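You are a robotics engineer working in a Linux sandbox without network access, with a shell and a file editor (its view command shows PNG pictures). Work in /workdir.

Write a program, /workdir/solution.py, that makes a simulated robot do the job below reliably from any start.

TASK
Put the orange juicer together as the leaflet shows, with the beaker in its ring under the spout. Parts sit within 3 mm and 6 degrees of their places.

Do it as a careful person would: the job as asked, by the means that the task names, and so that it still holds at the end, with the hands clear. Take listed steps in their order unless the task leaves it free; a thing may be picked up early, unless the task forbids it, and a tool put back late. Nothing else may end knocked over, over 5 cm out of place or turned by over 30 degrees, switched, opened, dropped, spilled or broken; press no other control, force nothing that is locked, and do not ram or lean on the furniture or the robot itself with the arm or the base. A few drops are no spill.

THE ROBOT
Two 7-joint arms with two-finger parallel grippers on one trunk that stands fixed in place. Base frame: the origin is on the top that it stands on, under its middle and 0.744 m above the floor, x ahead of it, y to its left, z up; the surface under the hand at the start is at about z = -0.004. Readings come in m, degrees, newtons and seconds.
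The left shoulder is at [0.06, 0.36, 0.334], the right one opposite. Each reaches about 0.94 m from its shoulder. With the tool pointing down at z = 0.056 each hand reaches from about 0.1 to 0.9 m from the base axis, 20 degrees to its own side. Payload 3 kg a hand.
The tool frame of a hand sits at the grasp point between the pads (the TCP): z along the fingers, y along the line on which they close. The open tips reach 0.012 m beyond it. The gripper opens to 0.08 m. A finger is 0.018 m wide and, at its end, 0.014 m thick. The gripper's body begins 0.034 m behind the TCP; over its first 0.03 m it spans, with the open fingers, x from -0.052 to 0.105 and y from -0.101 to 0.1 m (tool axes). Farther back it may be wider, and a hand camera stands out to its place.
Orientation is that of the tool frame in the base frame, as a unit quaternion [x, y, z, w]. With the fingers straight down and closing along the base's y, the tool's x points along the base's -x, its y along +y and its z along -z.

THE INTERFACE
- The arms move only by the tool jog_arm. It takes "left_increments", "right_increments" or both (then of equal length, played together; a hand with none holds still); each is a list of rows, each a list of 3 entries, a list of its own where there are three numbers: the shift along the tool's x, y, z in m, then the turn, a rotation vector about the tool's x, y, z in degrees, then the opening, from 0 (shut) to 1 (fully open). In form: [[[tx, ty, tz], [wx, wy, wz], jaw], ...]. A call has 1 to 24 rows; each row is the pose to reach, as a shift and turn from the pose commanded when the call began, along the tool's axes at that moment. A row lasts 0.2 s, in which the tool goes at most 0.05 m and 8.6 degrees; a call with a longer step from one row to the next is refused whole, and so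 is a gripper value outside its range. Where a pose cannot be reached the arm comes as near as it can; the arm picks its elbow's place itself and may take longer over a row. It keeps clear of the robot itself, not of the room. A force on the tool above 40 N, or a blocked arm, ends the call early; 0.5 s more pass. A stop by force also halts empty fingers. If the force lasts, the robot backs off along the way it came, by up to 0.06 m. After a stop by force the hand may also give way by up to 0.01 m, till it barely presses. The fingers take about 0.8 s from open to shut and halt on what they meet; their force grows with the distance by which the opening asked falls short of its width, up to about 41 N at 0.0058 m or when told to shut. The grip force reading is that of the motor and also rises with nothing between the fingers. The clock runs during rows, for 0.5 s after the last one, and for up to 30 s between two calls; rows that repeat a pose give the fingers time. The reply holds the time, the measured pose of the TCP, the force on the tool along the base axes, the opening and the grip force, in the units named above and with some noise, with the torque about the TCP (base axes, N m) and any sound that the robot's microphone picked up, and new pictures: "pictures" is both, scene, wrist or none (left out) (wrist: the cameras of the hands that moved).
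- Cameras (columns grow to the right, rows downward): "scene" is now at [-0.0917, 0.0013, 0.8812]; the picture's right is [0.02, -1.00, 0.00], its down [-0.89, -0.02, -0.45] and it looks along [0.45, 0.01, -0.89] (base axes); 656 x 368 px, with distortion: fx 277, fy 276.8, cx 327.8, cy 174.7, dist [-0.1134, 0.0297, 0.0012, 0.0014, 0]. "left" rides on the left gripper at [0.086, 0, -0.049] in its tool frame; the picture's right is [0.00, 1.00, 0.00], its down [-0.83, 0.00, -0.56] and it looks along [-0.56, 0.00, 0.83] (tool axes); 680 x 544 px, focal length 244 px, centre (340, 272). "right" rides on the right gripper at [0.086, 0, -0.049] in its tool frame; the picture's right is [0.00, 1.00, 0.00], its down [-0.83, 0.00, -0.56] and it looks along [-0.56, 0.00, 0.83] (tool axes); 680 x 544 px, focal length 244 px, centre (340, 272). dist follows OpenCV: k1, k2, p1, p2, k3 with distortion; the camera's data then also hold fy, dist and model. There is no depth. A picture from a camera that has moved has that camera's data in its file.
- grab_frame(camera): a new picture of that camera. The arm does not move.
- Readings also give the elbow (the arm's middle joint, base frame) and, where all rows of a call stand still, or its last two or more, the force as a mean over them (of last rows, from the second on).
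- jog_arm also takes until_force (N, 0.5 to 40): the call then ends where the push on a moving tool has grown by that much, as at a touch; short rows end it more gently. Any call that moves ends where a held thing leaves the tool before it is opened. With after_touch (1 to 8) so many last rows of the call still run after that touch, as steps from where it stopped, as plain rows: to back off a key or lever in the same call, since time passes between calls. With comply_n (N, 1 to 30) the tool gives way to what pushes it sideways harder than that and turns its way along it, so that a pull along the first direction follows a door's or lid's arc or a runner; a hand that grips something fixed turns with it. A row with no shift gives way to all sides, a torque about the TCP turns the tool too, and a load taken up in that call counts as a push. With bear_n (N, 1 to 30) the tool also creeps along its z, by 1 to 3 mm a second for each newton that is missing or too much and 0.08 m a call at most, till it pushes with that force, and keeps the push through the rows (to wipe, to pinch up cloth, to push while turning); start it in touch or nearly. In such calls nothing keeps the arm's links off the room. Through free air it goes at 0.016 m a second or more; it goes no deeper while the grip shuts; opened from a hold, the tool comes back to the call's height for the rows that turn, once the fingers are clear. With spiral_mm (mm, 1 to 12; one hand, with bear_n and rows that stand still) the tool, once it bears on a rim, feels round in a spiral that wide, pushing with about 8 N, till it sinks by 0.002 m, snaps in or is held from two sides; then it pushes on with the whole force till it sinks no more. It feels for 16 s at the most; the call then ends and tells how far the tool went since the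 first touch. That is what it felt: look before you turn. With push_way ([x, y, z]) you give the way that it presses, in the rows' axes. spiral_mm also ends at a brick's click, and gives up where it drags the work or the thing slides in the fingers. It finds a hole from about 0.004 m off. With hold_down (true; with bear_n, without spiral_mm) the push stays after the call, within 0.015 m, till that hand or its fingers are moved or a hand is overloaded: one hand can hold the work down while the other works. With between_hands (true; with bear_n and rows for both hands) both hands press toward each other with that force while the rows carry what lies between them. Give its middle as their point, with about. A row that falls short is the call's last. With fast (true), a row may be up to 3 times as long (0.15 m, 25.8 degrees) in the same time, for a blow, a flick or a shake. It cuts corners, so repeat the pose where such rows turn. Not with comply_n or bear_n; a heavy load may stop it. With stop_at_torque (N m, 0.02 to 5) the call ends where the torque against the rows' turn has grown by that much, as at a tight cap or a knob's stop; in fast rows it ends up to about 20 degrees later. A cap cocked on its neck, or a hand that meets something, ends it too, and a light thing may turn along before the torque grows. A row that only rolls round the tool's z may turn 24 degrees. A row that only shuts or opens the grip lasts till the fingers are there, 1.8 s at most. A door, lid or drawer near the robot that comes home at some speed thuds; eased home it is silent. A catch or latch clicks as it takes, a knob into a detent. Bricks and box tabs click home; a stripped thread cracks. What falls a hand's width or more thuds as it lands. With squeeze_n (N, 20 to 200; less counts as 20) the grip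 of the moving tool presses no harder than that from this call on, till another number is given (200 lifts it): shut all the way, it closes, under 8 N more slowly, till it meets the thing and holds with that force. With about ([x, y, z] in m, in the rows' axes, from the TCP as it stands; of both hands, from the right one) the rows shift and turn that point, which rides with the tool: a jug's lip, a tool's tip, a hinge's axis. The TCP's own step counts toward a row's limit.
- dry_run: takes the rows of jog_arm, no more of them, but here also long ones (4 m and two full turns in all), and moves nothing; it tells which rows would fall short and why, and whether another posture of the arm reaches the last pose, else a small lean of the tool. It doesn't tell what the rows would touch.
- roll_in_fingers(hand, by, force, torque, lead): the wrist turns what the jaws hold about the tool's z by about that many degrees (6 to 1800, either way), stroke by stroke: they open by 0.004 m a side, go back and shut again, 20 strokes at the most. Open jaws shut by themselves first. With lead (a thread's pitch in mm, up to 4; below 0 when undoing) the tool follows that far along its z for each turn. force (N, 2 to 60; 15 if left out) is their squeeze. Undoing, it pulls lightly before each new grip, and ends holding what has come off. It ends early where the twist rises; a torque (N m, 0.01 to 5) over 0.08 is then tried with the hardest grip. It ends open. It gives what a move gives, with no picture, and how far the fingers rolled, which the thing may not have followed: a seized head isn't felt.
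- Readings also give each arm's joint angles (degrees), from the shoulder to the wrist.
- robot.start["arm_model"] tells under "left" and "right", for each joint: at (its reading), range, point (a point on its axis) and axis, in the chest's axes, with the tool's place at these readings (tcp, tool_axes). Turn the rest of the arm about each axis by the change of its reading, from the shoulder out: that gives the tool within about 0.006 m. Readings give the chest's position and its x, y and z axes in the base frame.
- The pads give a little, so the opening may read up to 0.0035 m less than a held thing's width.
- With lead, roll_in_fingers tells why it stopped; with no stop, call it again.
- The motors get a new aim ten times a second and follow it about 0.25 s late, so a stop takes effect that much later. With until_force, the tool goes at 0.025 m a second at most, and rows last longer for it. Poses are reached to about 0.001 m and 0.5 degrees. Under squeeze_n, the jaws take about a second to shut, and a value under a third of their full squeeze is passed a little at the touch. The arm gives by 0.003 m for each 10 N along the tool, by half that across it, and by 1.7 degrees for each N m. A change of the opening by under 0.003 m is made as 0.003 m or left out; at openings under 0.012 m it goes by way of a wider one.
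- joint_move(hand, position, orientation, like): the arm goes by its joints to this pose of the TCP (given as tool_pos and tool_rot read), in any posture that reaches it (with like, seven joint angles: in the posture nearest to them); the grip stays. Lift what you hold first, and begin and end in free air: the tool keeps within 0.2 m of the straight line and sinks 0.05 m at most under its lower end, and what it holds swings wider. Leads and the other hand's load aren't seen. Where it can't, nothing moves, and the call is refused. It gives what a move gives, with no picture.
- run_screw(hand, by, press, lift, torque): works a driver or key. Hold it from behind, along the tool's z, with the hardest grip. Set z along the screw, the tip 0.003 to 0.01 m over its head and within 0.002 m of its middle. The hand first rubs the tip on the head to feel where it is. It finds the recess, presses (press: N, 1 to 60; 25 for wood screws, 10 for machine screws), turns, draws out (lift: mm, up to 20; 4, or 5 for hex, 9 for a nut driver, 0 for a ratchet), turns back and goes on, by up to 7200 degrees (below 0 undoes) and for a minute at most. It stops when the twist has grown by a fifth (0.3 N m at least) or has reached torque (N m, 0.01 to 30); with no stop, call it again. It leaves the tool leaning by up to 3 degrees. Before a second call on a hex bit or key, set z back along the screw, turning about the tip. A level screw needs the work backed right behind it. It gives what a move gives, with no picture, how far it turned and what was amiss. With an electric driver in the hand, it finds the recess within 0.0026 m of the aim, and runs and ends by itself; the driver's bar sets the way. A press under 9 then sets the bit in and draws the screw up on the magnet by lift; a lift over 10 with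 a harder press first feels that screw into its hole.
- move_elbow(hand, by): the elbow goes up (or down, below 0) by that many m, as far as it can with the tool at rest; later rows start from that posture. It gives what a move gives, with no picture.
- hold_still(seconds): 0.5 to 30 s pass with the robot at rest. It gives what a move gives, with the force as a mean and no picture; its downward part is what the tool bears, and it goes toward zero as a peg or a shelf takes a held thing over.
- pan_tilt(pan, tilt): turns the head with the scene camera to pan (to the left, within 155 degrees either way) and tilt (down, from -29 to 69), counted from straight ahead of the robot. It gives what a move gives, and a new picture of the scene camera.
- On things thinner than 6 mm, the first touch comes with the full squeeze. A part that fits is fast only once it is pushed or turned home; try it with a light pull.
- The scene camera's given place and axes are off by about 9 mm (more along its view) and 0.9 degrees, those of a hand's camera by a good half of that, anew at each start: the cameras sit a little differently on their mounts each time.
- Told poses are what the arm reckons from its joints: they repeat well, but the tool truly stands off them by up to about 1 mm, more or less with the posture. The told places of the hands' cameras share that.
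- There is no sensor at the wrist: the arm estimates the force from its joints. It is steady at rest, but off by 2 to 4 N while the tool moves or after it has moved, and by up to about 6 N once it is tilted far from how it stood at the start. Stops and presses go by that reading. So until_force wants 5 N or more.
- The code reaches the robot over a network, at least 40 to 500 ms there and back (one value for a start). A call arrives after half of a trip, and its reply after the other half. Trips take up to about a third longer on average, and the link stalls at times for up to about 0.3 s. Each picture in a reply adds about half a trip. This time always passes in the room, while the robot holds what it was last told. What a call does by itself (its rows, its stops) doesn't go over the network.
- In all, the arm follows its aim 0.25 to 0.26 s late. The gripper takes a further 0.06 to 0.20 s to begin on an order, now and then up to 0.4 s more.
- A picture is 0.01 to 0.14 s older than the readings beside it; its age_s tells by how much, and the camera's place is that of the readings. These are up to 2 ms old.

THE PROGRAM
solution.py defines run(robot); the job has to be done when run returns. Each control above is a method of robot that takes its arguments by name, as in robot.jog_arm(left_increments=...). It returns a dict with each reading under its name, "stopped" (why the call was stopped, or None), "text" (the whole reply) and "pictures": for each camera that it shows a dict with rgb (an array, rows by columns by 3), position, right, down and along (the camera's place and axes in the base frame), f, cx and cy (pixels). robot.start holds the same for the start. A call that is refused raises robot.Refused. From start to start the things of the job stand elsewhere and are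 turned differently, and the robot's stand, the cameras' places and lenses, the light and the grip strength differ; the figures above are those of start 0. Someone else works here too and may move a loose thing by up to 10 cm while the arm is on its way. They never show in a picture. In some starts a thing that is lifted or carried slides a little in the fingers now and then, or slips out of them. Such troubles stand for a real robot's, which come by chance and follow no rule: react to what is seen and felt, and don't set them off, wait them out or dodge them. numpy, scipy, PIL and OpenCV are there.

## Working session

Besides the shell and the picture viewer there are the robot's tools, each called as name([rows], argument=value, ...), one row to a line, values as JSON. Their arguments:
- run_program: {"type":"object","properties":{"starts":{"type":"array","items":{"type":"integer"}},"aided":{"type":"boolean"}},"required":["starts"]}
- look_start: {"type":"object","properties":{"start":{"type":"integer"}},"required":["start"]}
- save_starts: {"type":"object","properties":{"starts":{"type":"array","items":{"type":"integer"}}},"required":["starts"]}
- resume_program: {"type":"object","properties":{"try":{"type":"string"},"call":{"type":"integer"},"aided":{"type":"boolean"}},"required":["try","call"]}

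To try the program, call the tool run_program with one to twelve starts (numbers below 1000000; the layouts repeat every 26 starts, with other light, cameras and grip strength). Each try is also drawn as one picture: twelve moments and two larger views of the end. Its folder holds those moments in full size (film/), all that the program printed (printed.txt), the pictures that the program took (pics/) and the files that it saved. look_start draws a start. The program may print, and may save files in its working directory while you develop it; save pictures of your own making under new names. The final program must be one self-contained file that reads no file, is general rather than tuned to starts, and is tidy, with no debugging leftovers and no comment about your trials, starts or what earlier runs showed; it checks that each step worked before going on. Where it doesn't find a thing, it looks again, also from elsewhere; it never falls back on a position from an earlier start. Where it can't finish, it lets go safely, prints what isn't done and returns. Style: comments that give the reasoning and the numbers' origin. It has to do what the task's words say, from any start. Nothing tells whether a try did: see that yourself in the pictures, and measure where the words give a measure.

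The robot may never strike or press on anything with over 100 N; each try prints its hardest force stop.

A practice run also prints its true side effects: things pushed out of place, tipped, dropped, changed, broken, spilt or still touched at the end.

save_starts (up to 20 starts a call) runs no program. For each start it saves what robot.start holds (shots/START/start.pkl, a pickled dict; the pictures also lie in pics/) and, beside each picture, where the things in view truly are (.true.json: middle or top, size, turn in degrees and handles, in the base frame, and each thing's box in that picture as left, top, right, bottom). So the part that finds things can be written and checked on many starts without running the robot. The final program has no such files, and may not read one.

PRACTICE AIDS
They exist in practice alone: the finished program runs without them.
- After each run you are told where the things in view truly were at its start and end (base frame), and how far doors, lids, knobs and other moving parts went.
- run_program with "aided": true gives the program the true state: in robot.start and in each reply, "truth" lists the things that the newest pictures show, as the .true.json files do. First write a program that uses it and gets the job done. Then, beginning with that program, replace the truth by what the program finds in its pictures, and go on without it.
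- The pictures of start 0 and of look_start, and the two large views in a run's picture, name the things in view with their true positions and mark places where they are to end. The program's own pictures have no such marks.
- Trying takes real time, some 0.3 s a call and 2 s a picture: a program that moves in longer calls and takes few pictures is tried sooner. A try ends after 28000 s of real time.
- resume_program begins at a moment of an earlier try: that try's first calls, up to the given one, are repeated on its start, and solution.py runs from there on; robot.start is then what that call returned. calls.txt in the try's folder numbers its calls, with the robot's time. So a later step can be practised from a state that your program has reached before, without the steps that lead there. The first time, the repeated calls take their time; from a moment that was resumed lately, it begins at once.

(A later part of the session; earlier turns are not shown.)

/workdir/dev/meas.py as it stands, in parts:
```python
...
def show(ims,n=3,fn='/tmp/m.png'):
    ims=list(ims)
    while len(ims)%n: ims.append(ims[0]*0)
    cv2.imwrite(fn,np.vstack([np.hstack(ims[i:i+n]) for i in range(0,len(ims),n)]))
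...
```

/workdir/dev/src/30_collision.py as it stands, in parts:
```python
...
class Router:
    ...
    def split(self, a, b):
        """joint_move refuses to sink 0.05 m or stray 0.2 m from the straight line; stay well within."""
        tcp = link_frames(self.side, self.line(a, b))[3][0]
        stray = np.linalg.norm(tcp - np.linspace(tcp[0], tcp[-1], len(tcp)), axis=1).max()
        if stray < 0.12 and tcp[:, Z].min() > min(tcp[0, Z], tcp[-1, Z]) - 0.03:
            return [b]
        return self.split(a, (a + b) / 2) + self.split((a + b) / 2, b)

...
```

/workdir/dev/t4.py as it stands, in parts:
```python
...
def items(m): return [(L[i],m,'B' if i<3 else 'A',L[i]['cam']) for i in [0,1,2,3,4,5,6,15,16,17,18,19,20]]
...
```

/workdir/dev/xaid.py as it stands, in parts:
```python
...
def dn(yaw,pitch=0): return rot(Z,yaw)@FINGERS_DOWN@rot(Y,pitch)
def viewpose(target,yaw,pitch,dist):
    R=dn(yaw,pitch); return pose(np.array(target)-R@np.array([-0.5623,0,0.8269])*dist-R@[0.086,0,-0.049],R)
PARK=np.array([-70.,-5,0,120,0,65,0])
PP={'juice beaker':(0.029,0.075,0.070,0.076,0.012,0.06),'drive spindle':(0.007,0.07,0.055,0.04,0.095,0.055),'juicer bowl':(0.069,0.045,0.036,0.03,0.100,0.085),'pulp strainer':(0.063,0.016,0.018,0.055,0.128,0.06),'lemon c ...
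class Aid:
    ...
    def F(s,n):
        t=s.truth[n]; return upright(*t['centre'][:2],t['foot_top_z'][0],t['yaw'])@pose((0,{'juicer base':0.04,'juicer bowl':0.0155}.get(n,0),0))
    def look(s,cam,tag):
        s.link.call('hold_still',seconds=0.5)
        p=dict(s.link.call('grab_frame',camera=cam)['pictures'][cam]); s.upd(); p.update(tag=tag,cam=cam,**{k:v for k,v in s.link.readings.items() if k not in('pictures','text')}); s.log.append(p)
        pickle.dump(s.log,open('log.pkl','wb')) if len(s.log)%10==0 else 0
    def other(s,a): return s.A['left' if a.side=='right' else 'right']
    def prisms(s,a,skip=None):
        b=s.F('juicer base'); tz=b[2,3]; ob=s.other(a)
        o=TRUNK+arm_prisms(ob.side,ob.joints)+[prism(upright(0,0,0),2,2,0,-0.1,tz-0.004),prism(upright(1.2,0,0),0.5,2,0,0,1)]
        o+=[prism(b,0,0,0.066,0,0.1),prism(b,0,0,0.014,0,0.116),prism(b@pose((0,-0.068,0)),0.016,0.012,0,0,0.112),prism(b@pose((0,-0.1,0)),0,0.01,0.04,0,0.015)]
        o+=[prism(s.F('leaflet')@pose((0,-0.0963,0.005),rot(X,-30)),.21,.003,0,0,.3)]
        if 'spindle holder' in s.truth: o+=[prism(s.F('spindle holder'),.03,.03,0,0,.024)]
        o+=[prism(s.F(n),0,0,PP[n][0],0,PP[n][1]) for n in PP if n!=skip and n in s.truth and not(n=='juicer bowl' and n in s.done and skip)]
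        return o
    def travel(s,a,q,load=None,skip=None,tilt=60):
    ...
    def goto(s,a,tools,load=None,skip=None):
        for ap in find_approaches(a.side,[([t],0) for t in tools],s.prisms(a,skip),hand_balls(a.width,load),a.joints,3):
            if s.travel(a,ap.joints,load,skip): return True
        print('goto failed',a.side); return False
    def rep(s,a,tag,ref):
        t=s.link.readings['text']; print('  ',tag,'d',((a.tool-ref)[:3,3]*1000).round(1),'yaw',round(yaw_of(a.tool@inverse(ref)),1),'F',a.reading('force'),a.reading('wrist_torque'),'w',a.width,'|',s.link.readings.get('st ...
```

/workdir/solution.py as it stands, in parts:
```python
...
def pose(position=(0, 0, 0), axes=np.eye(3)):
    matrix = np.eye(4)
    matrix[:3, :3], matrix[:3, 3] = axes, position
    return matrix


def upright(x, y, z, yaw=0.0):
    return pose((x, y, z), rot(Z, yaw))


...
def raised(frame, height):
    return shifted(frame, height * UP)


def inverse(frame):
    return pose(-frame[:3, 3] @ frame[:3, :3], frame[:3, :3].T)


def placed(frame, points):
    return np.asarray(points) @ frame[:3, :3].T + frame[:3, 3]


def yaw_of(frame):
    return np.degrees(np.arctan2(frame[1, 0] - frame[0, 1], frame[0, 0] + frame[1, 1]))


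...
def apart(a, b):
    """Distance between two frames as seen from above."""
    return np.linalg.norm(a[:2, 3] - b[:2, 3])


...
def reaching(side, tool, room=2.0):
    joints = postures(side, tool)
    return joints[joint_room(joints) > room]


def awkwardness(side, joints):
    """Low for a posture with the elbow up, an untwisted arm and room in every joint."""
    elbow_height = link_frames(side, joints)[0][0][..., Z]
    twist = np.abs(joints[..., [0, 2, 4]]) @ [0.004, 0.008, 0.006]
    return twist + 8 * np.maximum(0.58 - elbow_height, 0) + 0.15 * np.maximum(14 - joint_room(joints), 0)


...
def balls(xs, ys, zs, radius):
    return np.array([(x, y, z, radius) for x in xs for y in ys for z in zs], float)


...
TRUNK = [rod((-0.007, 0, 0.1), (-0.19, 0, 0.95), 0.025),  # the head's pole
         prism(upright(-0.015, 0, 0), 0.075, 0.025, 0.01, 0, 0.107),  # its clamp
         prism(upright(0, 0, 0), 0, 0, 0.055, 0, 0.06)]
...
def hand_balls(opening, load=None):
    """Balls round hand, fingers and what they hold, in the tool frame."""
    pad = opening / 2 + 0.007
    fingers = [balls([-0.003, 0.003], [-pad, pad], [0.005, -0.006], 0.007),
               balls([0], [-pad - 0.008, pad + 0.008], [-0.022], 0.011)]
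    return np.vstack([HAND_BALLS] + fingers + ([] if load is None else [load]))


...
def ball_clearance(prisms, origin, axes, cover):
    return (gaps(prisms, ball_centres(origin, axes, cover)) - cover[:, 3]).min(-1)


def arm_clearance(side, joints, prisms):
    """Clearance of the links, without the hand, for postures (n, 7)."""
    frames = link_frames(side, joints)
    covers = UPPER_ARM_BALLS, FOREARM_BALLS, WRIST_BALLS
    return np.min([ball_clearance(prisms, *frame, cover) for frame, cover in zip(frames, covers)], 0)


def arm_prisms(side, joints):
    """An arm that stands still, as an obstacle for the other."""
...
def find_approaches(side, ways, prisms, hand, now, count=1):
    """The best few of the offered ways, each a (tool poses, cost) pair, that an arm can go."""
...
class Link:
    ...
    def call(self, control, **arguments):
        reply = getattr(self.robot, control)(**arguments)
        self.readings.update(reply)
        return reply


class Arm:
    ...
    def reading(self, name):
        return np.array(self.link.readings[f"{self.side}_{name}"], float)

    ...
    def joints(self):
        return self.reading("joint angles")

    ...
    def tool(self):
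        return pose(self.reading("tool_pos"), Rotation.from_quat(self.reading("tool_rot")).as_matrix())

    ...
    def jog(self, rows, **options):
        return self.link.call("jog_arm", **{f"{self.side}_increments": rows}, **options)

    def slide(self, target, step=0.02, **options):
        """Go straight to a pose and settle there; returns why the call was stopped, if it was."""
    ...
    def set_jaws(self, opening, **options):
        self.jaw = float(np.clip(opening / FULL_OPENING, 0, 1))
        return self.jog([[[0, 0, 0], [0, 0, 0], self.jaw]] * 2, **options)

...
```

run_program(starts=[0], aided=true)

```text
start 0: the program ran to its end; ended at 537 s after 317 calls; force stops 0; side effects: none; picture: runs/009_start0/film.png
truly, at the start (base frame, m): juicer base middle [0.372, 0.024, 0.054], turned 88.0 degrees; juice beaker middle [0.39, -0.131, 0.034], turned 159.0 degrees; drive spindle middle [0.316, 0.195, 0.036], turned -61.0 degrees; juicer bowl middle [0.376, 0.386, 0.019], turned -148.0 degrees; pulp strainer middle [0.195, -0.236, 0.004], turned -36.0 degrees; lemon cone middle [0.207, 0.285, 0.018], turned 84.0 degrees; orange cone middle [0.167, 0.168, 0.023], turned -88.0 degrees; dust cover middle [0.472, -0.28, 0.04], turned -16.0 degrees; leaflet middle [0.613, 0.338, 0.129], turned -88.0 degrees; spindle holder middle [0.316, 0.195, 0.008], turned -61.0 degrees
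truly, at the end (base frame, m): juicer base middle [0.372, 0.023, 0.054], turned 88.0 degrees; juice beaker middle [0.441, 0.022, 0.044], turned -92.0 degrees; juicer bowl middle [0.347, 0.023, 0.119], turned 88.0 degrees; pulp strainer middle [0.185, -0.246, 0.004], turned -38.0 degrees; orange cone middle [0.332, 0.025, 0.161], turned -109.0 degrees; dust cover middle [0.469, -0.28, 0.04], turned -12.0 degrees; drip grid middle [0.283, -0.894, 0.007], turned -88.0 degrees; cooling block middle [0.278, -0.769, 0.007], turned -88.0 degrees; drip pan middle [0.287, -1.019, 0.004], turned -88.0 degrees; juice tank middle [0.45, -0.983, 0.056], turned -88.0 degrees
manded pose now lies on the row's line, as far along as the tool got"]
   press d [ 0.9  0.9 -9.8] yaw 0.2 F [-2.  -2.2 12.6] [0.08 0.22 0.04] w 0.0555 | None | ["right joints allow a turn about the tool's z of: [120.0, -250.0]"]
   open d [ 1.   1.1 -9.9] yaw 0.2 F [ 0.7 -1.4 -0.1] [0.17 0.15 0.  ] w 0.0755 | None | ["right joints allow a turn about the tool's z of: [120.0, -250.0]"]
    {'name': 'orange cone', 'centre': [0.333, 0.025, 0.161], 'size': [0.058, 0.058, 0.054], 'yaw': -107.0, 'tilt': 0, 'foot_top_z': [0.134, 0.188]} {'name': 'juicer base', 'centre': [0.372, 0.023, 0.054], 'size': [0.132, 0.212, 0.116], 'yaw': 88.0, 'tilt': 0, 'foot_top_z': [-0.004, 0.112]}
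dust cover right [  3.   0.   8. 153.  -0.  27.  -3.]
off [-63.3  -5.1  -6.5 120.1  -0.9  64.9   0.7] [-30.  -3.   1. 136.  -0.  46.  -1.] [-40.6  -2.5  11.3 136.5  -0.1  46.   -1.3]
off [-40.6  -2.5  11.3 136.5  -0.1  46.   -1.3] [  3.   0.   8. 153.  -0.  27.  -3.] [-18.    0.   29.  152.8   0.2  27.1  -3.3]
   down d [-0.4 -0.3 -0.5] yaw 0.1 F [-0.5 -1.   0.2] [ 0.09 -0.06 -0.02] w 0.05 | None | ["right joints allow a turn about the tool's z of: [120.0, -250.0]"]
   shut d [-0.4 -0.3 -0.5] yaw -0.3 F [ 0.6 -1.   0.7] [-0.05  0.11  0.05] w 0.025 | None | ["right joints allow a turn about the tool's z of: [120.0, -250.0]"]
   up d [-0.2  0.4 -1.3] yaw 0.3 F [ 0.2 -1.5  0.6] [0.18 0.01 0.  ] w 0.0 | None | ['taken']
   touch d [  0.2   0.7 -23.3] yaw 0.2 F [-0.6 -1.7  1.7] [0.15 0.   0.  ] w 0.0 | stopped in row 19 (right hand): the force on the tool changed by as much as was asked; the commanded pose now lies on the row's line, as far along as the tool got | ["right joints allow a turn about the tool's z of: [70.0, -250.0]", "stopped in row 19 (right hand): the force on the tool changed by as much as was asked; the commanded pose now lies on the row's line, as far along as the tool got"]
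   press d [  1.1   2.  -24. ] yaw 0.2 F [-1.2 -1.9 10.8] [ 0.15 -0.04  0.09] w 0.0 | None | ["right joints allow a turn about the tool's z of: [70.0, -250.0]"]
   open d [  1.    2.  -23.8] yaw 0.2 F [-0.3 -2.8 -0.6] [ 0.18 -0.15  0.15] w 0.0495 | None | ["right joints allow a turn about the tool's z of: [70.0, -250.0]"]
    {'name': 'dust cover', 'centre': [0.469, -0.28, 0.04], 'size': [0.138, 0.138, 0.088], 'yaw': -12.0, 'tilt': 0, 'foot_top_z': [-0.004, 0.084]} {'name': 'juicer base', 'centre': [0.372, 0.023, 0.054], 'size': [0.132, 0.212, 0.116], 'yaw': 88.0, 'tilt': 0, 'foot_top_z': [-0.004, 0.112]}
```

```bash
cd /workdir/runs/009_start0; sed -e 's/| \[.*joints allow[^]]*\]"/|/' -e 's/; the commanded pose.*//' -e "s/'size.*'yaw'\(.*\){'name.*/\1/" printed.txt | grep -v "^off" | cut -c1-330; grep -c "^off" printed.txt; python - <<'E'
import pickle
L=pickle.load(open('log.pkl','rb'))
print([(i,p['cam'][0],p['tag']) for i,p in enumerate(L)])
E
```

```text
juice beaker right [ 36.  -0.  -2. 156.  -0.  24. -34.]
   down d [-0.4 -0.7  0. ] yaw -0.3 F [ 1.5 -1.5  1.6] [0.17 0.09 0.1 ] w 0.076 | None |]
   shut d [-0.4 -0.7  0. ] yaw -0.3 F [ 1.7 -1.6  1.7] [0.17 0.09 0.11] w 0.0575 | None |]
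   up d [-0.3  0.4  0.2] yaw 0.2 F [ 1.2  0.8 -1. ] [-0.14  0.16  0.04] w 0.0575 | None | ['taken']
   touch d [ 0.4  0.4 -1.3] yaw -0.1 F [-0.3 -1.3  0.2] [ 0.08 -0.02  0.17] w 0.0575 | stopped in row 12 (right hand): the force on the tool changed by as much as was asked
   press d [ 1.3  0.5 -1.4] yaw -0.1 F [-1.1 -4.3 11.9] [0.19 0.11 0.08] w 0.0575 | None |]
   open d [ 1.3  0.4 -1.5] yaw -0.1 F [ 1.3 -0.9  0.3] [0.08 0.25 0.02] w 0.0765 | None |]
    {'name': 'juice beaker', 'centre': [0.441, 0.022, 0.044], : -92.0, 'tilt': 1, 'foot_top_z': [0.006, 0.082]} 
drive spindle right [  51.   29.   14.  114.  -11.   39. -197.]
   down d [-0.3 -0.2 -0.1] yaw 0.2 F [ 0.8 -0.6  0.6] [0.04 0.08 0.12] w 0.0403 | None |]
   shut d [-0.3 -0.2  0. ] yaw 0.2 F [ 0.8 -0.6  0.9] [0.02 0.11 0.1 ] w 0.012 | None |]
   up d [0.5 0.1 0.1] yaw 0.4 F [-0.2 -1.4 -0.8] [0.1  0.05 0.12] w 0.012 | None | ['taken']
goto failed left
   touch d [0.5 0.2 4.7] yaw 0.1 F [ 0.6 -1.6  1.6] [0.12 0.2  0.03] w 0.012 | stopped in row 9 (right hand): the force on the tool changed by as much as was asked
   spiral d [ 0.2 -1.6  4.3] yaw 0.2 F [-0.3  0.5  0.7] [0.19 0.16 0.03] w 0.012 | stopped in row 10 (right hand): it sank and bears again, or is held from two sides
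   press d [ 0.9 -1.1  4.1] yaw 0.2 F [-1.7  0.2  9.3] [ 0.13  0.26 -0.03] w 0.012 | None |]
   open d [ 0.9 -1.2  4.1] yaw 0.2 F [-0.1 -0.8 -0.2] [0.1  0.12 0.02] w 0.04 | None |]
    {'name': 'drive spindle', 'centre': [0.332, 0.025, 0.131], : 28.0, 'tilt': 0, 'foot_top_z': [0.096, 0.166]} 
juicer bowl left [ -6.   3.  -4. 160.   1.  16. -53.]
   down d [-0.3 -0.2  0. ] yaw -0.1 F [-1.2 -0.3 -0.5] [ 0.11 -0.09 -0.05] w 0.0295 | None |]
   shut d [-0.5 -0.2  0.1] yaw -0.1 F [-0.7 -1.8 -0.8] [ 0.2  -0.05 -0.04] w 0.004 | None |]
   up d [-0.  -0.4 -0.3] yaw 0.3 F [ 1.  -1.  -3.2] [ 0.38 -0.07 -0.16] w 0.004 | None | ['taken']
   touch d [ 0.7 -0.2  0.2] yaw 0.4 F [-0.7 -0.3 -0.8] [ 0.03 -0.16 -0.15] w 0.004 | stopped in row 16 (left hand): the force on the tool changed by as much as was asked
   press d [ 0.8 -0.6  0. ] yaw 0.4 F [-0.3  0.7 11.7] [ 0.13  0.08 -0.1 ] w 0.004 | None |]
   open d [ 0.9 -0.5  0.2] yaw 0.4 F [-0.1 -1.3  0.3] [ 0.23 -0.07  0.  ] w 0.03 | None |]
    {'name': 'juicer bowl', 'centre': [0.347, 0.023, 0.119], : 88.0, 'tilt': 0, 'foot_top_z': [0.096, 0.141]} 
pulp strainer left [ 79.  33.  -2. 113.   2.  34.  -5.]
refused left [ 42.8  15.2  -3.1 120.2   0.3  46.5  -2.9] [ 79.  33.  -2. 113.   2.  34.  -5.]
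refused left [ 42.8  15.2  -3.1 120.2   0.3  46.5  -2.9] [ 79.  33.  -2. 113.   2.  34.  -5.]
refused left [ 42.8  15.2  -3.1 120.2   0.3  46.5  -2.9] [ 79.  33.  -2. 113.   2.  34.  -5.]
   down d [ 9.4  5.3 10.4] yaw 1.1 F [ 0.7 -0.5 -0.1] [ 0.24  0.13 -0.09] w 0.055 | stopped in row 22 (left hand): the force on the tool changed by as much as was asked
   shut d [ 9.4  5.3 10.5] yaw 1.1 F [ 0.3 -0.6 -1.5] [ 0.27  0.01 -0.13] w 0.0 | None |]
   up d [  6.3   2.5 -31.3] yaw 0.7 F [-0.2 -0.8 -2.9] [ 0.31  0.14 -0.3 ] w 0.0 | None | ['taken']
   touch d [-0.1 -0.7 36.8] yaw -0.1 F [-0.1  0.6 -0.4] [ 0.22 -0.14 -0.06] w 0.0 | stopped in row 4 (left hand): the force on the tool changed by as much as was asked
   spiral d [ 0.6 -3.1 36.9] yaw 0.2 F [1.4 2.7 7.6] [ 0.04  0.13 -0.1 ] w 0.0 | None |, 'the left tool went since the first touch: [0.0003, -0.0021, 0.0002]']
   press d [ 0.8 -3.3 36.9] yaw 0.1 F [ 0.2  2.2 12.1] [ 0.05  0.07 -0.16] w 0.0 | None |]
   open d [ 0.7 -3.3 36.6] yaw 0.1 F [ 0.3 -0.2 -1.1] [ 0.03 -0.1  -0.19] w 0.0545 | None |]
    {'name': 'pulp strainer', 'centre': [0.185, -0.246, 0.004], : -38.0, 'tilt': 0, 'foot_top_z': [-0.004, 0.012]} 
lemon cone right [ 75.  40.   3. 101.  -3.  39. -35.]
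refused right [ 43.5  11.8   4.1 103.6  -3.9  47.5 -23.8] [ 75.  40.   3. 101.  -3.  39. -35.]
refused right [ 43.5  11.8   4.1 103.6  -3.9  47.5 -23.8] [ 75.  40.   3. 101.  -3.  39. -35.]
refused right [ 43.5  11.8   4.1 103.6  -3.9  47.5 -23.8] [ 75.  40.   3. 101.  -3.  39. -35.]
   down d [0.3 0.1 0.5] yaw -0.0 F [ 0.7 -1.5  1.1] [0.24 0.17 0.1 ] w 0.06 | None |]
   shut d [0.3 0.  0.4] yaw -0.0 F [ 0.7 -1.5  1.1] [0.24 0.17 0.09] w 0.041 | None |]
   up d [  0.6   0.3 -49. ] yaw -0.0 F [ 0.2 -2.2 -0.8] [ 0.29  0.07 -0.07] w 0.041 | None | ['taken']
   touch d [ 0.5  0.5 -8.7] yaw 0.2 F [ 0.3 -1.3 -0.2] [0.11 0.05 0.11] w 0.041 | stopped in row 11 (right hand): the force on the tool changed by as much as was asked
   spiral d [ 2.1  0.3 -8.9] yaw -0.1 F [-1.6 -2.1  0.8] [0.21 0.09 0.04] w 0.041 | stopped in row 10 (right hand): it sank and bears again, or is held from two sides
   twist d [ 4.9 -0.3 -9.2] yaw -60.4 F [ 4.6 -6.6  7.3] [ 0.39 -0.07  0.  ] w 0.0405 | None |]
   press d [ 4.2 -0.4 -9.3] yaw -60.7 F [ 2.6 -8.  11.7] [ 0.28 -0.04 -0.18] w 0.04 | None |]
   open d [ 4.3 -0.6 -9.3] yaw -60.7 F [ 0.4 -1.2  0.5] [-0.01  0.19 -0.05] w 0.06 | None |]
    {'name': 'lemon cone', 'centre': [0.332, 0.025, 0.153], : -29.0, 'tilt': 0, 'foot_top_z': [0.131, 0.174]} 
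orange cone right [ 81.  24.  -2. 129.   2.  27.   0.]
   down d [ 0.2 -0.2 -0.3] yaw -0.1 F [ 0.8 -1.3  1.3] [-0.01  0.13  0.16] w 0.075 | None |]
   shut d [ 0.2 -0.3 -0.4] yaw -0.1 F [ 0.8 -1.3  1.6] [-0.02  0.11  0.14] w 0.0555 | None |]
   up d [-0.6  0.1 -0.2] yaw -0.1 F [ 0.9 -3.1 -0.1] [ 0.33  0.04 -0.06] w 0.0555 | None | ['taken']
   touch d [ 0.2  0.3 -9.7] yaw 0.2 F [ 0.2 -1.   1.4] [0.24 0.09 0.09] w 0.0555 | stopped in row 13 (right hand): the force on the tool changed by as much as was asked
   press d [ 0.9  0.9 -9.8] yaw 0.2 F [-2.  -2.2 12.6] [0.08 0.22 0.04] w 0.0555 | None |]
   open d [ 1.   1.1 -9.9] yaw 0.2 F [ 0.7 -1.4 -0.1] [0.17 0.15 0.  ] w 0.0755 | None |]
    {'name': 'orange cone', 'centre': [0.333, 0.025, 0.161], : -107.0, 'tilt': 0, 'foot_top_z': [0.134, 0.188]} 
dust cover right [  3.   0.   8. 153.  -0.  27.  -3.]
   down d [-0.4 -0.3 -0.5] yaw 0.1 F [-0.5 -1.   0.2] [ 0.09 -0.06 -0.02] w 0.05 | None |]
   shut d [-0.4 -0.3 -0.5] yaw -0.3 F [ 0.6 -1.   0.7] [-0.05  0.11  0.05] w 0.025 | None |]
   up d [-0.2  0.4 -1.3] yaw 0.3 F [ 0.2 -1.5  0.6] [0.18 0.01 0.  ] w 0.0 | None | ['taken']
   touch d [  0.2   0.7 -23.3] yaw 0.2 F [-0.6 -1.7  1.7] [0.15 0.   0.  ] w 0.0 | stopped in row 19 (right hand): the force on the tool changed by as much as was asked
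   press d [  1.1   2.  -24. ] yaw 0.2 F [-1.2 -1.9 10.8] [ 0.15 -0.04  0.09] w 0.0 | None |]
   open d [  1.    2.  -23.8] yaw 0.2 F [-0.3 -2.8 -0.6] [ 0.18 -0.15  0.15] w 0.0495 | None |]
    {'name': 'dust cover', 'centre': [0.469, -0.28, 0.04], : -12.0, 'tilt': 0, 'foot_top_z': [-0.004, 0.084]} 
10
[(0, 's', 'scene'), (1, 'l', 'base'), (2, 'l', 'base'), (3, 'l', 'base'), (4, 'l', 'base'), (5, 'r', 'base'), (6, 'r', 'base'), (7, 'r', 'base'), (8, 'r', 'base'), (9, 'r', 'juice beaker hover'), (10, 'r', 'juice beaker open'), (11, 'r', 'juice beaker held'), (12, 'r', 'juice beaker over'), (13, 'r', 'juice beaker near'), (14, 'r', 'juice beaker touch'), (15, 'r', 'juice beaker pressed'), (16, 'r', 'juice beaker left'), (17, 's', 'juice beaker scene'), (18, 'r', 'drive spindle hover'), (19, 'r', 'drive spindle open'), (20, 'r', 'drive spindle held'), (21, 'l', 'drive spindle -105'), (22, 'r', 'drive spindle over'), (23, 'r', 'drive spindle near'), (24, 'r', 'drive spindle touch'), (25, 'r', 'drive spindle pressed'), (26, 'r', 'drive spindle left'), (27, 's', 'drive spindle scene'), (28, 'l', 'juicer bowl hover'), (29, 'l', 'juicer bowl open'), (30, 'l', 'juicer bowl held'), (31, 'r', 'juicer bowl -60'), (32, 'r', 'juicer bowl -105'), (33, 'l', 'juicer bowl over'), (34, 'l', 'juicer bowl near'), (35, 'l', 'juicer bowl touch'), (36, 'l', 'juicer bowl pressed'), (37, 'l', 'juicer bowl left'), (38, 's', 'juicer bowl scene'), (39, 'l', 'pulp strainer hover'), (40, 'l', 'pulp strainer open'), (41, 'l', 'pulp strainer held'), (42, 'r', 'pulp strainer -60'), (43, 'r', 'pulp strainer -105'), (44, 'l', 'pulp strainer over'), (45, 'l', 'pulp strainer near'), (46, 'l', 'pulp strainer touch'), (47, 'l', 'pulp strainer pressed'), (48, 'l', 'pulp strainer left'), (49, 's', 'pulp strainer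 scene'), (50, 'r', 'lemon cone hover'), (51, 'r', 'lemon cone open'), (52, 'r', 'lemon cone held'), (53, 'r', 'lemon cone over'), (54, 'r', 'lemon cone near'), (55, 'r', 'lemon cone touch'), (56, 'r', 'lemon cone pressed'), (57, 'r', 'lemon cone left'), (58, 's', 'lemon cone scene'), (59, 'r', 'orange cone hover'), (60, 'r', 'orange cone open'), (61, 'r', 'orange cone held'), (62, 'r', 'orange cone over'), (63, 'r', 'orange cone near'), (64, 'r', 'orange cone touch'), (65, 'r', 'orange cone pressed'), (66, 'r', 'orange cone left'), (67, 's', 'orange cone scene'), (68, 'r', 'dust cover hover'), (69, 'r', 'dust cover open'), (70, 'r', 'dust cover held'), (71, 'l', 'dust cover -60'), (72, 'l', 'dust cover -105'), (73, 'r', 'dust cover over'), (74, 'r', 'dust cover near'), (75, 'r', 'dust cover touch'), (76, 'r', 'dust cover pressed'), (77, 'r', 'dust cover left'), (78, 's', 'dust cover scene')]
```

View /workdir/runs/009_start0/film.png

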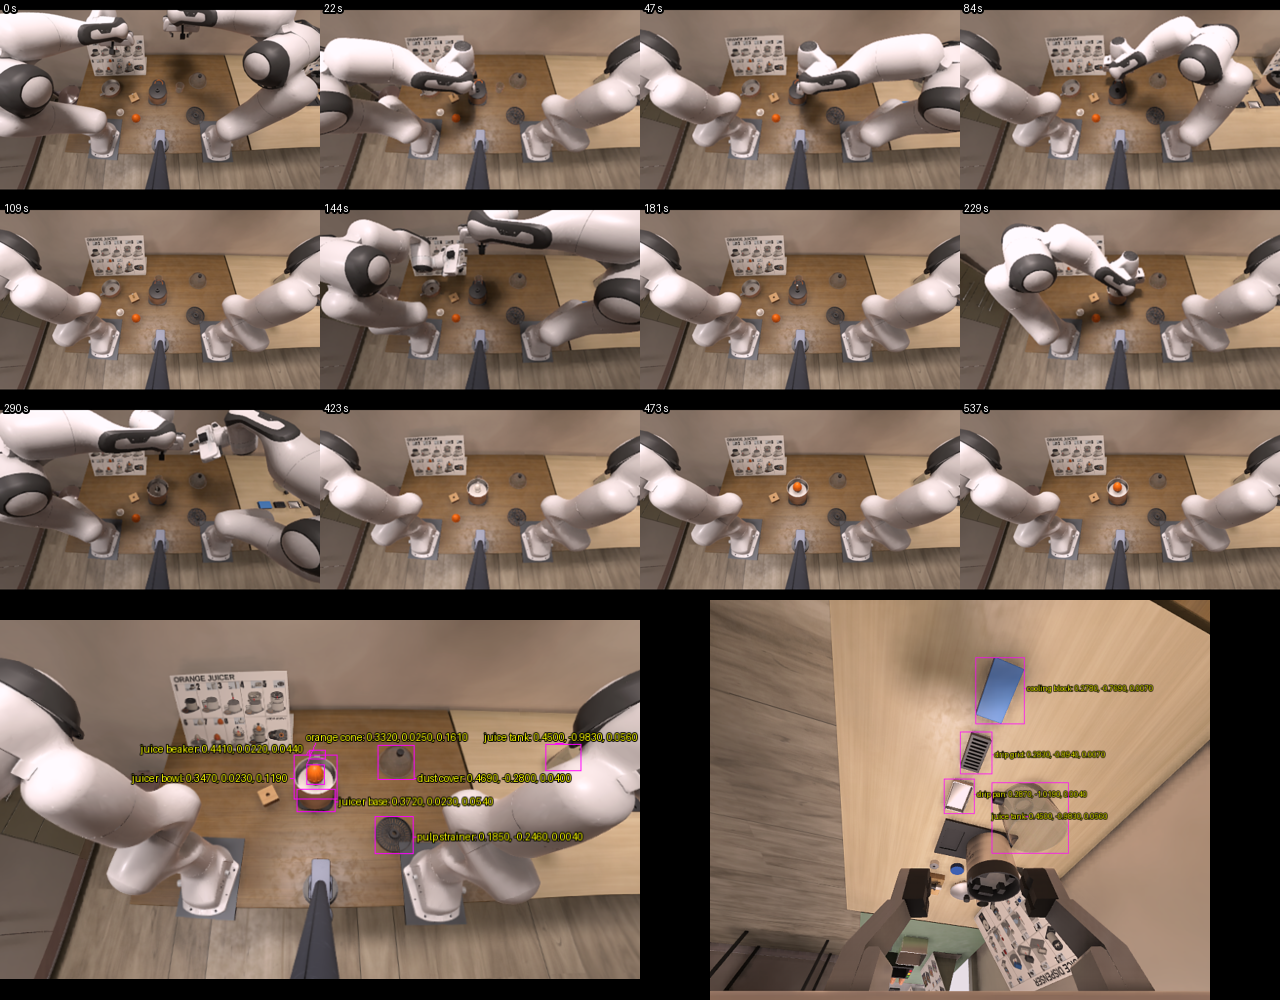

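```bash
cd /workdir/dev; cat > crop.py <<'E'
import sys
from meas import *
L=pickle.load(open(sys.argv[1],'rb')); ims=[]
for a in sys.argv[3:]:
    v=[int(x) for x in a.split(',')]+[340,272,110][len(a.split(','))-1:]
    i,cx,cy,h=v; M=np.array([[200/h,0,200-200/h*cx],[0,200/h,200-200/h*cy]])
    im=cv2.warpAffine(L[i]['rgb'][...,::-1].copy(),M,(400,400),flags=cv2.INTER_CUBIC); im=((im/255.)**0.7*255).astype(np.uint8); cv2.putText(im,str(i),(5,20),0,0.6,(0,255,255),1); ims.append(im)
show(ims,int(sys.argv[2]))
E
python crop.py ../runs/009_start0/log.pkl 4 21,340,272,70 31,340,272,130 32,340,272,130 29,340,330,200 68,340,300,150 69,340,360,120 70,340,300,150 40,340,300,200
```

```text
(no output)
```

View /tmp/m.png

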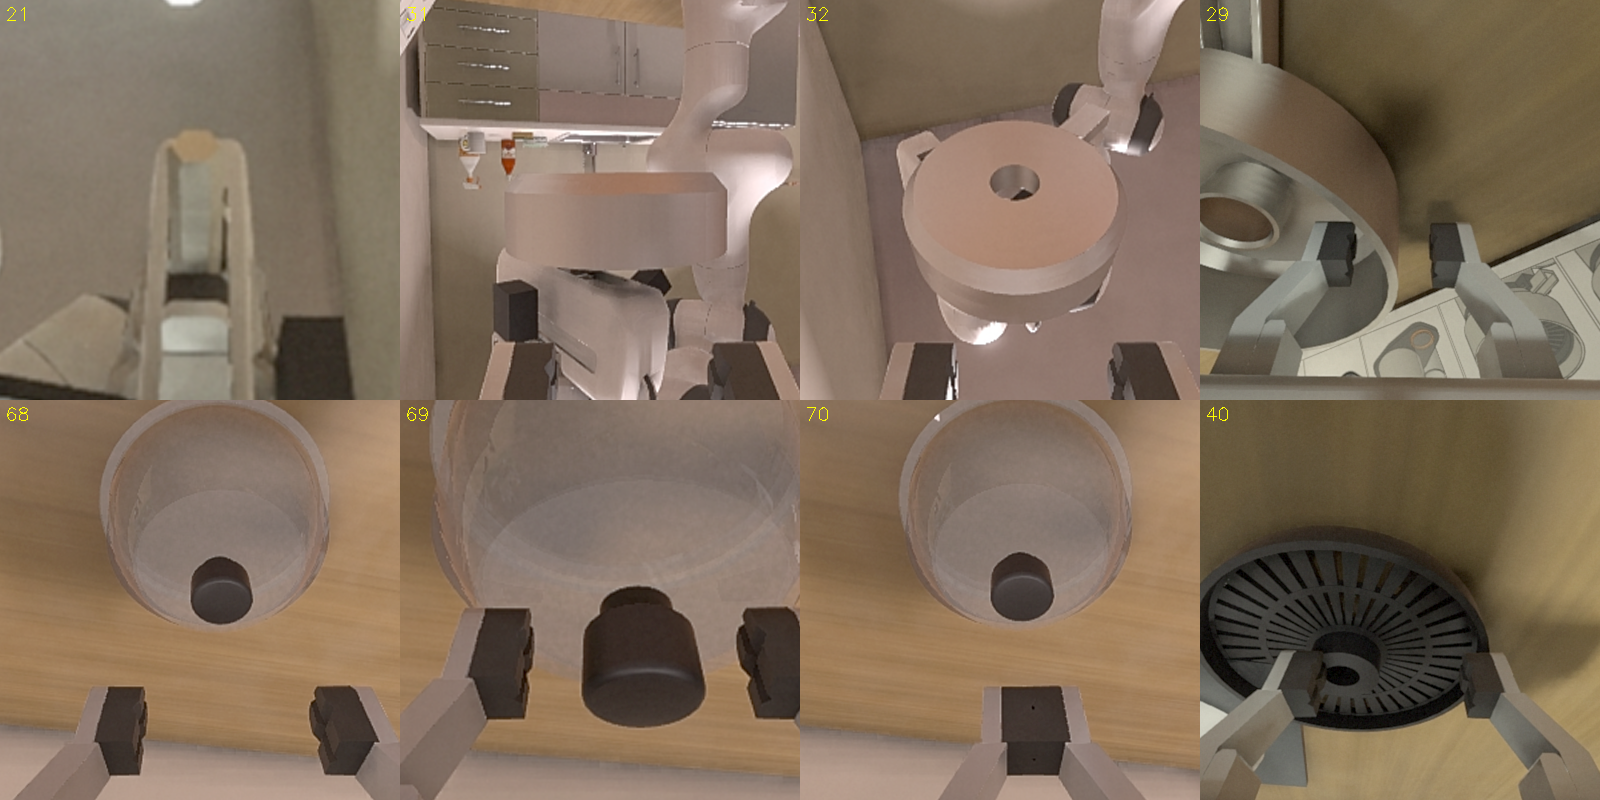

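```bash
cd /workdir/dev; python - <<'E'
s=open('xaid.py').read()
s=s.replace("0.076,0.012,0.06)","0.076,0.0105,0.06)").replace("0.04,0.095,0.055)","0.04,0.100,0.055)").replace("0.06,0.144,0.05)","0.06,0.135,0.06)").replace("0.075,0.147,0.06)","0.075,0.138,0.07)").replace("0.055,0.128,0.06)","0.055,0.118,0.075)")
i=s.index("        t=s.link.readings['text']; print")
s=s[:i]+"""        t=s.link.readings['text']; print('  ',tag,'d',((a.tool-ref)[:3,3]*1000).round(1),'yaw',round(yaw_of(a.tool@inverse(ref)),1),'F',a.reading('force'),a.reading('wrist_torque'),'w',a.width,'|',(s.link.readings.get('stopped') or '')[30:75],'|',[l[:70] for l in t.split('\\n') if not l.startswith(('left','right','chest','head','time','truth','stopped'))][:3])
"""
open('xaid.py','w').write(s)
E
cat > x6.py <<'E'
def run(robot):
    s=Aid(robot); A=s.A
    for a in A.values(): s.travel(a,PARK)
    s.look('scene','scene')
    def jm(a,t):
        q=reaching(a.side,t); q=q[awkwardness(a.side,q).argmin()]; t0=s.link.readings['time']
        try:
            s.link.call('joint_move',hand=a.side,position=t[:3,3].tolist(),orientation=Rotation.from_matrix(t[:3,:3]).as_quat().tolist(),like=q.tolist()); r='ok'
        except robot.Refused as e: r=str(e)
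        print(a.side,t[:3,3],q.round(),a.joints,r,round(s.link.readings['time']-t0,1))
    a=A['right']; s.goto(a,[pose((0.45,-0.48,0.2),dn(0))])
    for z in (0.12,0.09,0.08,0.07,0.06,0.05,0.04,0.2): jm(a,pose((0.45,-0.48,z),dn(0)))
    s.travel(a,PARK); a=A['left']; s.goto(a,[pose((0.3,-0.2,0.25),dn(-80))])
    for p in ((0.2,-0.24,0.2),(0.2,-0.24,0.12),(0.2,-0.24,0.09),(0.2,-0.24,0.07),(0.2,-0.24,0.2),(0.17,-0.21,0.2),(0.14,-0.18,0.2),(0.11,-0.16,0.2),(0.08,-0.15,0.2),(0.3,-0.2,0.25)):
        t=pose(p,dn(-80)); q=reaching(a.side,t); q=q[awkwardness(a.side,q).argmin()][None]; pr=TRUNK+arm_prisms('right',PARK)
        g=min(ball_clearance(pr,t[:3,3],t[:3,:3],hand_balls(.08)),arm_clearance('left',q,pr)[0]); print('gap',round(g,3),end=' ')
        if g>0.005: jm(a,t)
    s.travel(a,PARK)
    for n,(r,h,gz,w,seat,lift) in PP.items():
        def goal():
            return s.F('juicer base')@pose((0,-0.1089*(n=='juice beaker'),seat))
        best=(99,)
        if n=='juicer bowl': Gs=[[upright(0,0,0,a)@pose((0,0.067,gz),dn(f))] for a in range(-135,136,15) for f in (0,180)]
        else: Gs=[[upright(0,0,0,90)@pose((0,0,gz),dn(y)) for y in range(0,360,60 if n in('drive spindle','lemon cone') else 15)]]
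        for a in A.values():
            for G in Gs:
                p=find_approaches(a.side,[([raised(s.F(n)@g,0.1),s.F(n)@g],0) for g in G],s.prisms(a,n),hand_balls(w),PARK)
                q=find_approaches(a.side,[([raised(goal()@g,lift),goal()@g],0) for g in G],s.prisms(a,n),hand_balls(w),PARK)
                if p and q and p[0].cost+q[0].cost<best[0]: best=(p[0].cost+q[0].cost,a,G,p[0])
        if len(best)==1: print('cannot',n); break
        _,a,G,p=best; b=s.other(a); print(n,a.side,p.joints.round())
        for k in range(3):
            a.set_jaws(w); f0=s.F(n)
            if k: p=find_approaches(a.side,[([raised(s.F(n)@g,0.1),s.F(n)@g],0) for g in G],s.prisms(a,n),hand_balls(w),a.joints)[0]
            if not s.travel(a,p.joints): return
            s.look(a.side,n+' hover'); a.slide(raised(p.tools[1],0.04)); s.look(a.side,n+' low')
            if apart(f0,s.F(n))>0.002: print('moved'); continue
            a.slide(p.tools[1],until_force=10); s.look(a.side,n+' open')
            a.set_jaws(0,squeeze_n=40); w0=a.width; a.slide(p.tools[0]); s.look(a.side,n+' held'); s.rep(a,f'up {w0}',p.tools[0])
            if a.width>0.002: break
        load=balls([0],[0],[gz-0.01],0.012+r*0.6); sg=1 if a.side=='left' else -1
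        if n=='juicer bowl': load=np.array([[*placed(inverse(G[0]),[0,0,0.03]),0.06]])
        if n in('pulp strainer','dust cover','drive spindle'):
            ctr=np.array([0.40,0.0,0.36])
            if s.goto(a,[pose(ctr+[0,0,gz],dn(y)) for y in (0,)],load,n):
                d=0.11+r
                for pt in (-50,-100):
                    if s.goto(b,[viewpose(ctr+[0,0,0.02],y*sg,pt,dd) for y in (70,50,90,110) for dd in (d,d+0.03,d+0.06)],None,n): s.look(b.side,n+f' {pt}')
                s.travel(b,PARK,None,n)
        for k in range(3):
            g0=goal(); q=find_approaches(a.side,[([raised(g0@g,lift),g0@g],0) for g in G],s.prisms(a,n),hand_balls(w),a.joints)[0]
            s.travel(a,q.joints,load,n); s.look(a.side,n+' over')
            if apart(goal(),g0)<0.002: break
            print('moved')
        T=q.tools[1]; up=lift-0.015; a.slide(raised(T,up)); s.look(a.side,n+' near')
        if apart(goal(),g0)>0.002: print('moved late'); break
        big={'juice beaker':0.004,'drive spindle':0.002,'juicer bowl':0.003,'pulp strainer':0.003,'lemon cone':0.002,'orange cone':0.004,'dust cover':0.003}[n]
        tests=[(k*big*c,k*big*d,0) for k in (0.6,1.2) for c,d in((1,0),(-1,0),(0,1),(0,-1))]
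        if n in('drive spindle','lemon cone'): tests+=[(0,0,y) for y in (5,-10,15,30)]
        if n=='juicer bowl': tests+=[(0,0,y) for y in (3,-3,6,-6)]
        for dx,dy,yaw in tests+[(0,0,0)]:
            M=upright(g0[0,3]+dx,g0[1,3]+dy,0,yaw)@upright(-g0[0,3],-g0[1,3],0)@T
            a.slide(raised(M,up)); a.slide(raised(M,-0.02),step=0.01,until_force=7); s.rep(a,f'touch {dx*1000:.1f} {dy*1000:.1f} {yaw}',T)
            if dx or dy or yaw: a.slide(raised(a.tool,0.012)); a.slide(raised(M,up))
        s.look(a.side,n+' touch')
        if n in('drive spindle','lemon cone'):
            a.jog([[[0,0,0],[0,0,y],0] for y in np.linspace(2,25,12)],stop_at_torque=0.4); s.rep(a,'twist',T); s.look(a.side,n+' twisted')
        a.jog([[[0,0,0],[0,0,0],0]]*12,bear_n=12); s.rep(a,'press',T)
        a.set_jaws(w); a.slide(raised(a.tool,0.04)); s.look(a.side,n+' left'); print('   ',s.truth[n],s.truth['juicer base']['centre'],s.truth['juicer base']['yaw'],s.truth['juicer base']['foot_top_z'])
        s.done.append(n); s.travel(a,PARK,None,n); s.look('scene',n+' scene')
        pickle.dump(s.log,open('log.pkl','wb'))
E
python - <<'E'
import pickle
T=pickle.load(open('/workdir/dev/truths.pkl','rb'))
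for s in (1,13,16): print(s,{n:t['centre'][:2] for n,t in T[s].items()})
E
cat src/[1-4]0_*.py xaid.py x6.py > ../solution.py
```

```text
1 {'juicer base': [0.534, 0.061], 'juice beaker': [0.295, 0.071], 'drive spindle': [0.304, 0.188], 'juicer bowl': [0.278, 0.435], 'pulp strainer': [0.119, -0.165], 'lemon cone': [0.441, 0.188], 'orange cone': [0.321, -0.158], 'dust cover': [0.546, -0.199], 'spindle holder': [0.304, 0.188], 'leaflet': [0.578, 0.475]}
13 {'juicer base': [0.509, -0.035], 'juice beaker': [0.296, -0.017], 'drive spindle': [0.246, 0.141], 'juicer bowl': [0.265, 0.323], 'pulp strainer': [0.229, -0.305], 'lemon cone': [0.386, 0.139], 'orange cone': [0.118, -0.058], 'dust cover': [0.593, -0.247], 'leaflet': [0.564, 0.322], 'spindle holder': [0.246, 0.141]}
16 {'juicer base': [0.3, 0.039], 'juice beaker': [0.437, -0.127], 'drive spindle': [0.253, 0.166], 'juicer bowl': [0.277, 0.353], 'pulp strainer': [0.165, -0.16], 'lemon cone': [0.36, 0.204], 'orange cone': [0.334, -0.124], 'dust cover': [0.417, -0.405], 'leaflet': [0.551, 0.299], 'spindle holder': [0.253, 0.166]}
```

run_program(starts=[13], aided=true)

```text
start 13: the program ran to its end; ended at 419 s after 281 calls; force stops 0; side effects: none; picture: runs/010_start13/film.png
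truly, at the start (base frame, m): juicer base middle [0.509, -0.035, 0.052], turned -101.0 degrees; juice beaker middle [0.296, -0.017, 0.032], turned -109.0 degrees; drive spindle middle [0.246, 0.141, 0.034], turned -125.0 degrees; juicer bowl middle [0.265, 0.323, 0.017], turned -111.0 degrees; pulp strainer middle [0.229, -0.305, 0.002], turned -162.0 degrees; lemon cone middle [0.386, 0.139, 0.016], turned -20.0 degrees; orange cone middle [0.118, -0.058, 0.021], turned -60.0 degrees; dust cover middle [0.593, -0.247, 0.038], turned 140.0 degrees; leaflet middle [0.564, 0.322, 0.127], turned -90.0 degrees
truly, at the end (base frame, m): juicer base middle [0.509, -0.035, 0.052], turned -101.0 degrees; juice beaker middle [0.442, -0.023, 0.042], turned -58.0 degrees; drive spindle middle [0.548, -0.043, 0.129], turned 135.0 degrees; juicer bowl middle [0.534, -0.04, 0.117], turned -100.0 degrees; pulp strainer middle [0.229, -0.305, 0.002], turned -162.0 degrees; lemon cone middle [0.386, 0.139, 0.016], turned -20.0 degrees; orange cone middle [0.118, -0.058, 0.021], turned -60.0 degrees; dust cover middle [0.593, -0.247, 0.038], turned 140.0 degrees; drip grid middle [0.276, -0.899, 0.005], turned -88.0 degrees; cooling block middle [0.271, -0.774, 0.005], turned -88.0 degrees; drip pan middle [0.281, -1.024, 0.002], turned -88.0 degrees; juice tank middle [0.443, -0.988, 0.054], turned -88.0 degrees
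 -1.8 0.0 0 d [-1.3  0.5  0. ] yaw 0.0 F [-2.5  0.3 -0.4] [-0.09 -0.43 -0.13] w 0.0037 |  the force on the tool changed by as much as  | []
   touch 0.0 1.8 0 d [0.  2.1 0. ] yaw 0.3 F [-1.5 -0.2 -0.5] [-0.26 -0.3  -0.07] w 0.0037 |  the force on the tool changed by as much as  | []
   touch 0.0 -1.8 0 d [-0.1 -0.7  5.9] yaw -0.4 F [-1.   3.7  0.2] [-0.15 -0.47 -0.21] w 0.0037 |  the force on the tool changed by as much as  | []
   touch 3.6 0.0 0 d [2.9 0.5 2.7] yaw 0.5 F [-3.2  2.5  0.9] [-0.19 -0.22 -0.03] w 0.0037 |  the force on the tool changed by as much as  | []
   touch -3.6 0.0 0 d [-3.5  0.7 17. ] yaw 0.0 F [-1.5 -0.4 -1.6] [-0.1  -0.35 -0.15] w 0.0037 |  the force on the tool changed by as much as  | []
   touch 0.0 3.6 0 d [ 0.8  3.3 14.6] yaw -0.1 F [-1.6 -0.9  0.7] [-0.16 -0.34  0.05] w 0.0037 |  the force on the tool changed by as much as  | []
   touch 0.0 -3.6 0 d [ 0.1 -3.  16.4] yaw 0.6 F [-1.2 -0.4 -0.1] [-0.16 -0.32  0.02] w 0.0037 |  the force on the tool changed by as much as  | []
   touch 0.0 0.0 3 d [3.8 1.2 5.9] yaw 3.1 F [0.6 2.2 0.3] [-0.29 -0.09 -0.29] w 0.0037 |  the force on the tool changed by as much as  | []
   touch 0.0 0.0 -3 d [-2.9 -1.2  3.4] yaw -3.1 F [-0.3  1.9  1.1] [-0.03 -0.16 -0.1 ] w 0.0041 |  the force on the tool changed by as much as  | []
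   touch 0.0 0.0 6 d [7.  2.6 3. ] yaw 6.0 F [0.8 1.6 2.3] [ 0.07 -0.17 -0.15] w 0.0041 |  the force on the tool changed by as much as  | []
   touch 0.0 0.0 -6 d [-5.5 -1.4  2.8] yaw -5.8 F [-1.3 -0.2  3.6] [ 0.03 -0.09  0.03] w 0.0041 |  the force on the tool changed by as much as  | []
   touch 0.0 0.0 0 d [ 0.9 -0.3  1.6] yaw 0.1 F [-1.7  1.3 -1.3] [-0.29 -0.22 -0.15] w 0.0037 |  the force on the tool changed by as much as  | []
   press d [ 1.1  0.5 -0.8] yaw 0.2 F [-3.6  1.2 11.2] [-0.09 -0.15  0.03] w 0.0037 |  | []
    {'name': 'juicer bowl', 'centre': [0.534, -0.04, 0.117], 'size': [0.137, 0.168, 0.045], 'yaw': -100.0, 'tilt': 0, 'foot_top_z': [0.094, 0.139]} [0.509, -0.035, 0.052] -101.0 [-0.006, 0.11]
off [ -2.9   6.9   4.8 123.4   0.3  52.6   7. ] [-70.  -5.   0. 120.   0.  65.   0.] [-61.5  -5.   -8.3 119.9  -0.7  65.1   0.3]
pulp strainer left [ 60.  41.  19.  94. -17.  47. -17.]
refused left [ 43.6  22.1  16.4  85.9 -17.3  58.1  -7.6] [ 60.  41.  19.  94. -17.  47. -17.]
refused left [ 43.6  22.1  16.4  85.9 -17.3  58.1  -7.6] [ 60.  41.  19.  94. -17.  47. -17.]
refused left [ 43.6  22.1  16.4  85.9 -17.3  58.1  -7.6] [ 60.  41.  19.  94. -17.  47. -17.]
```

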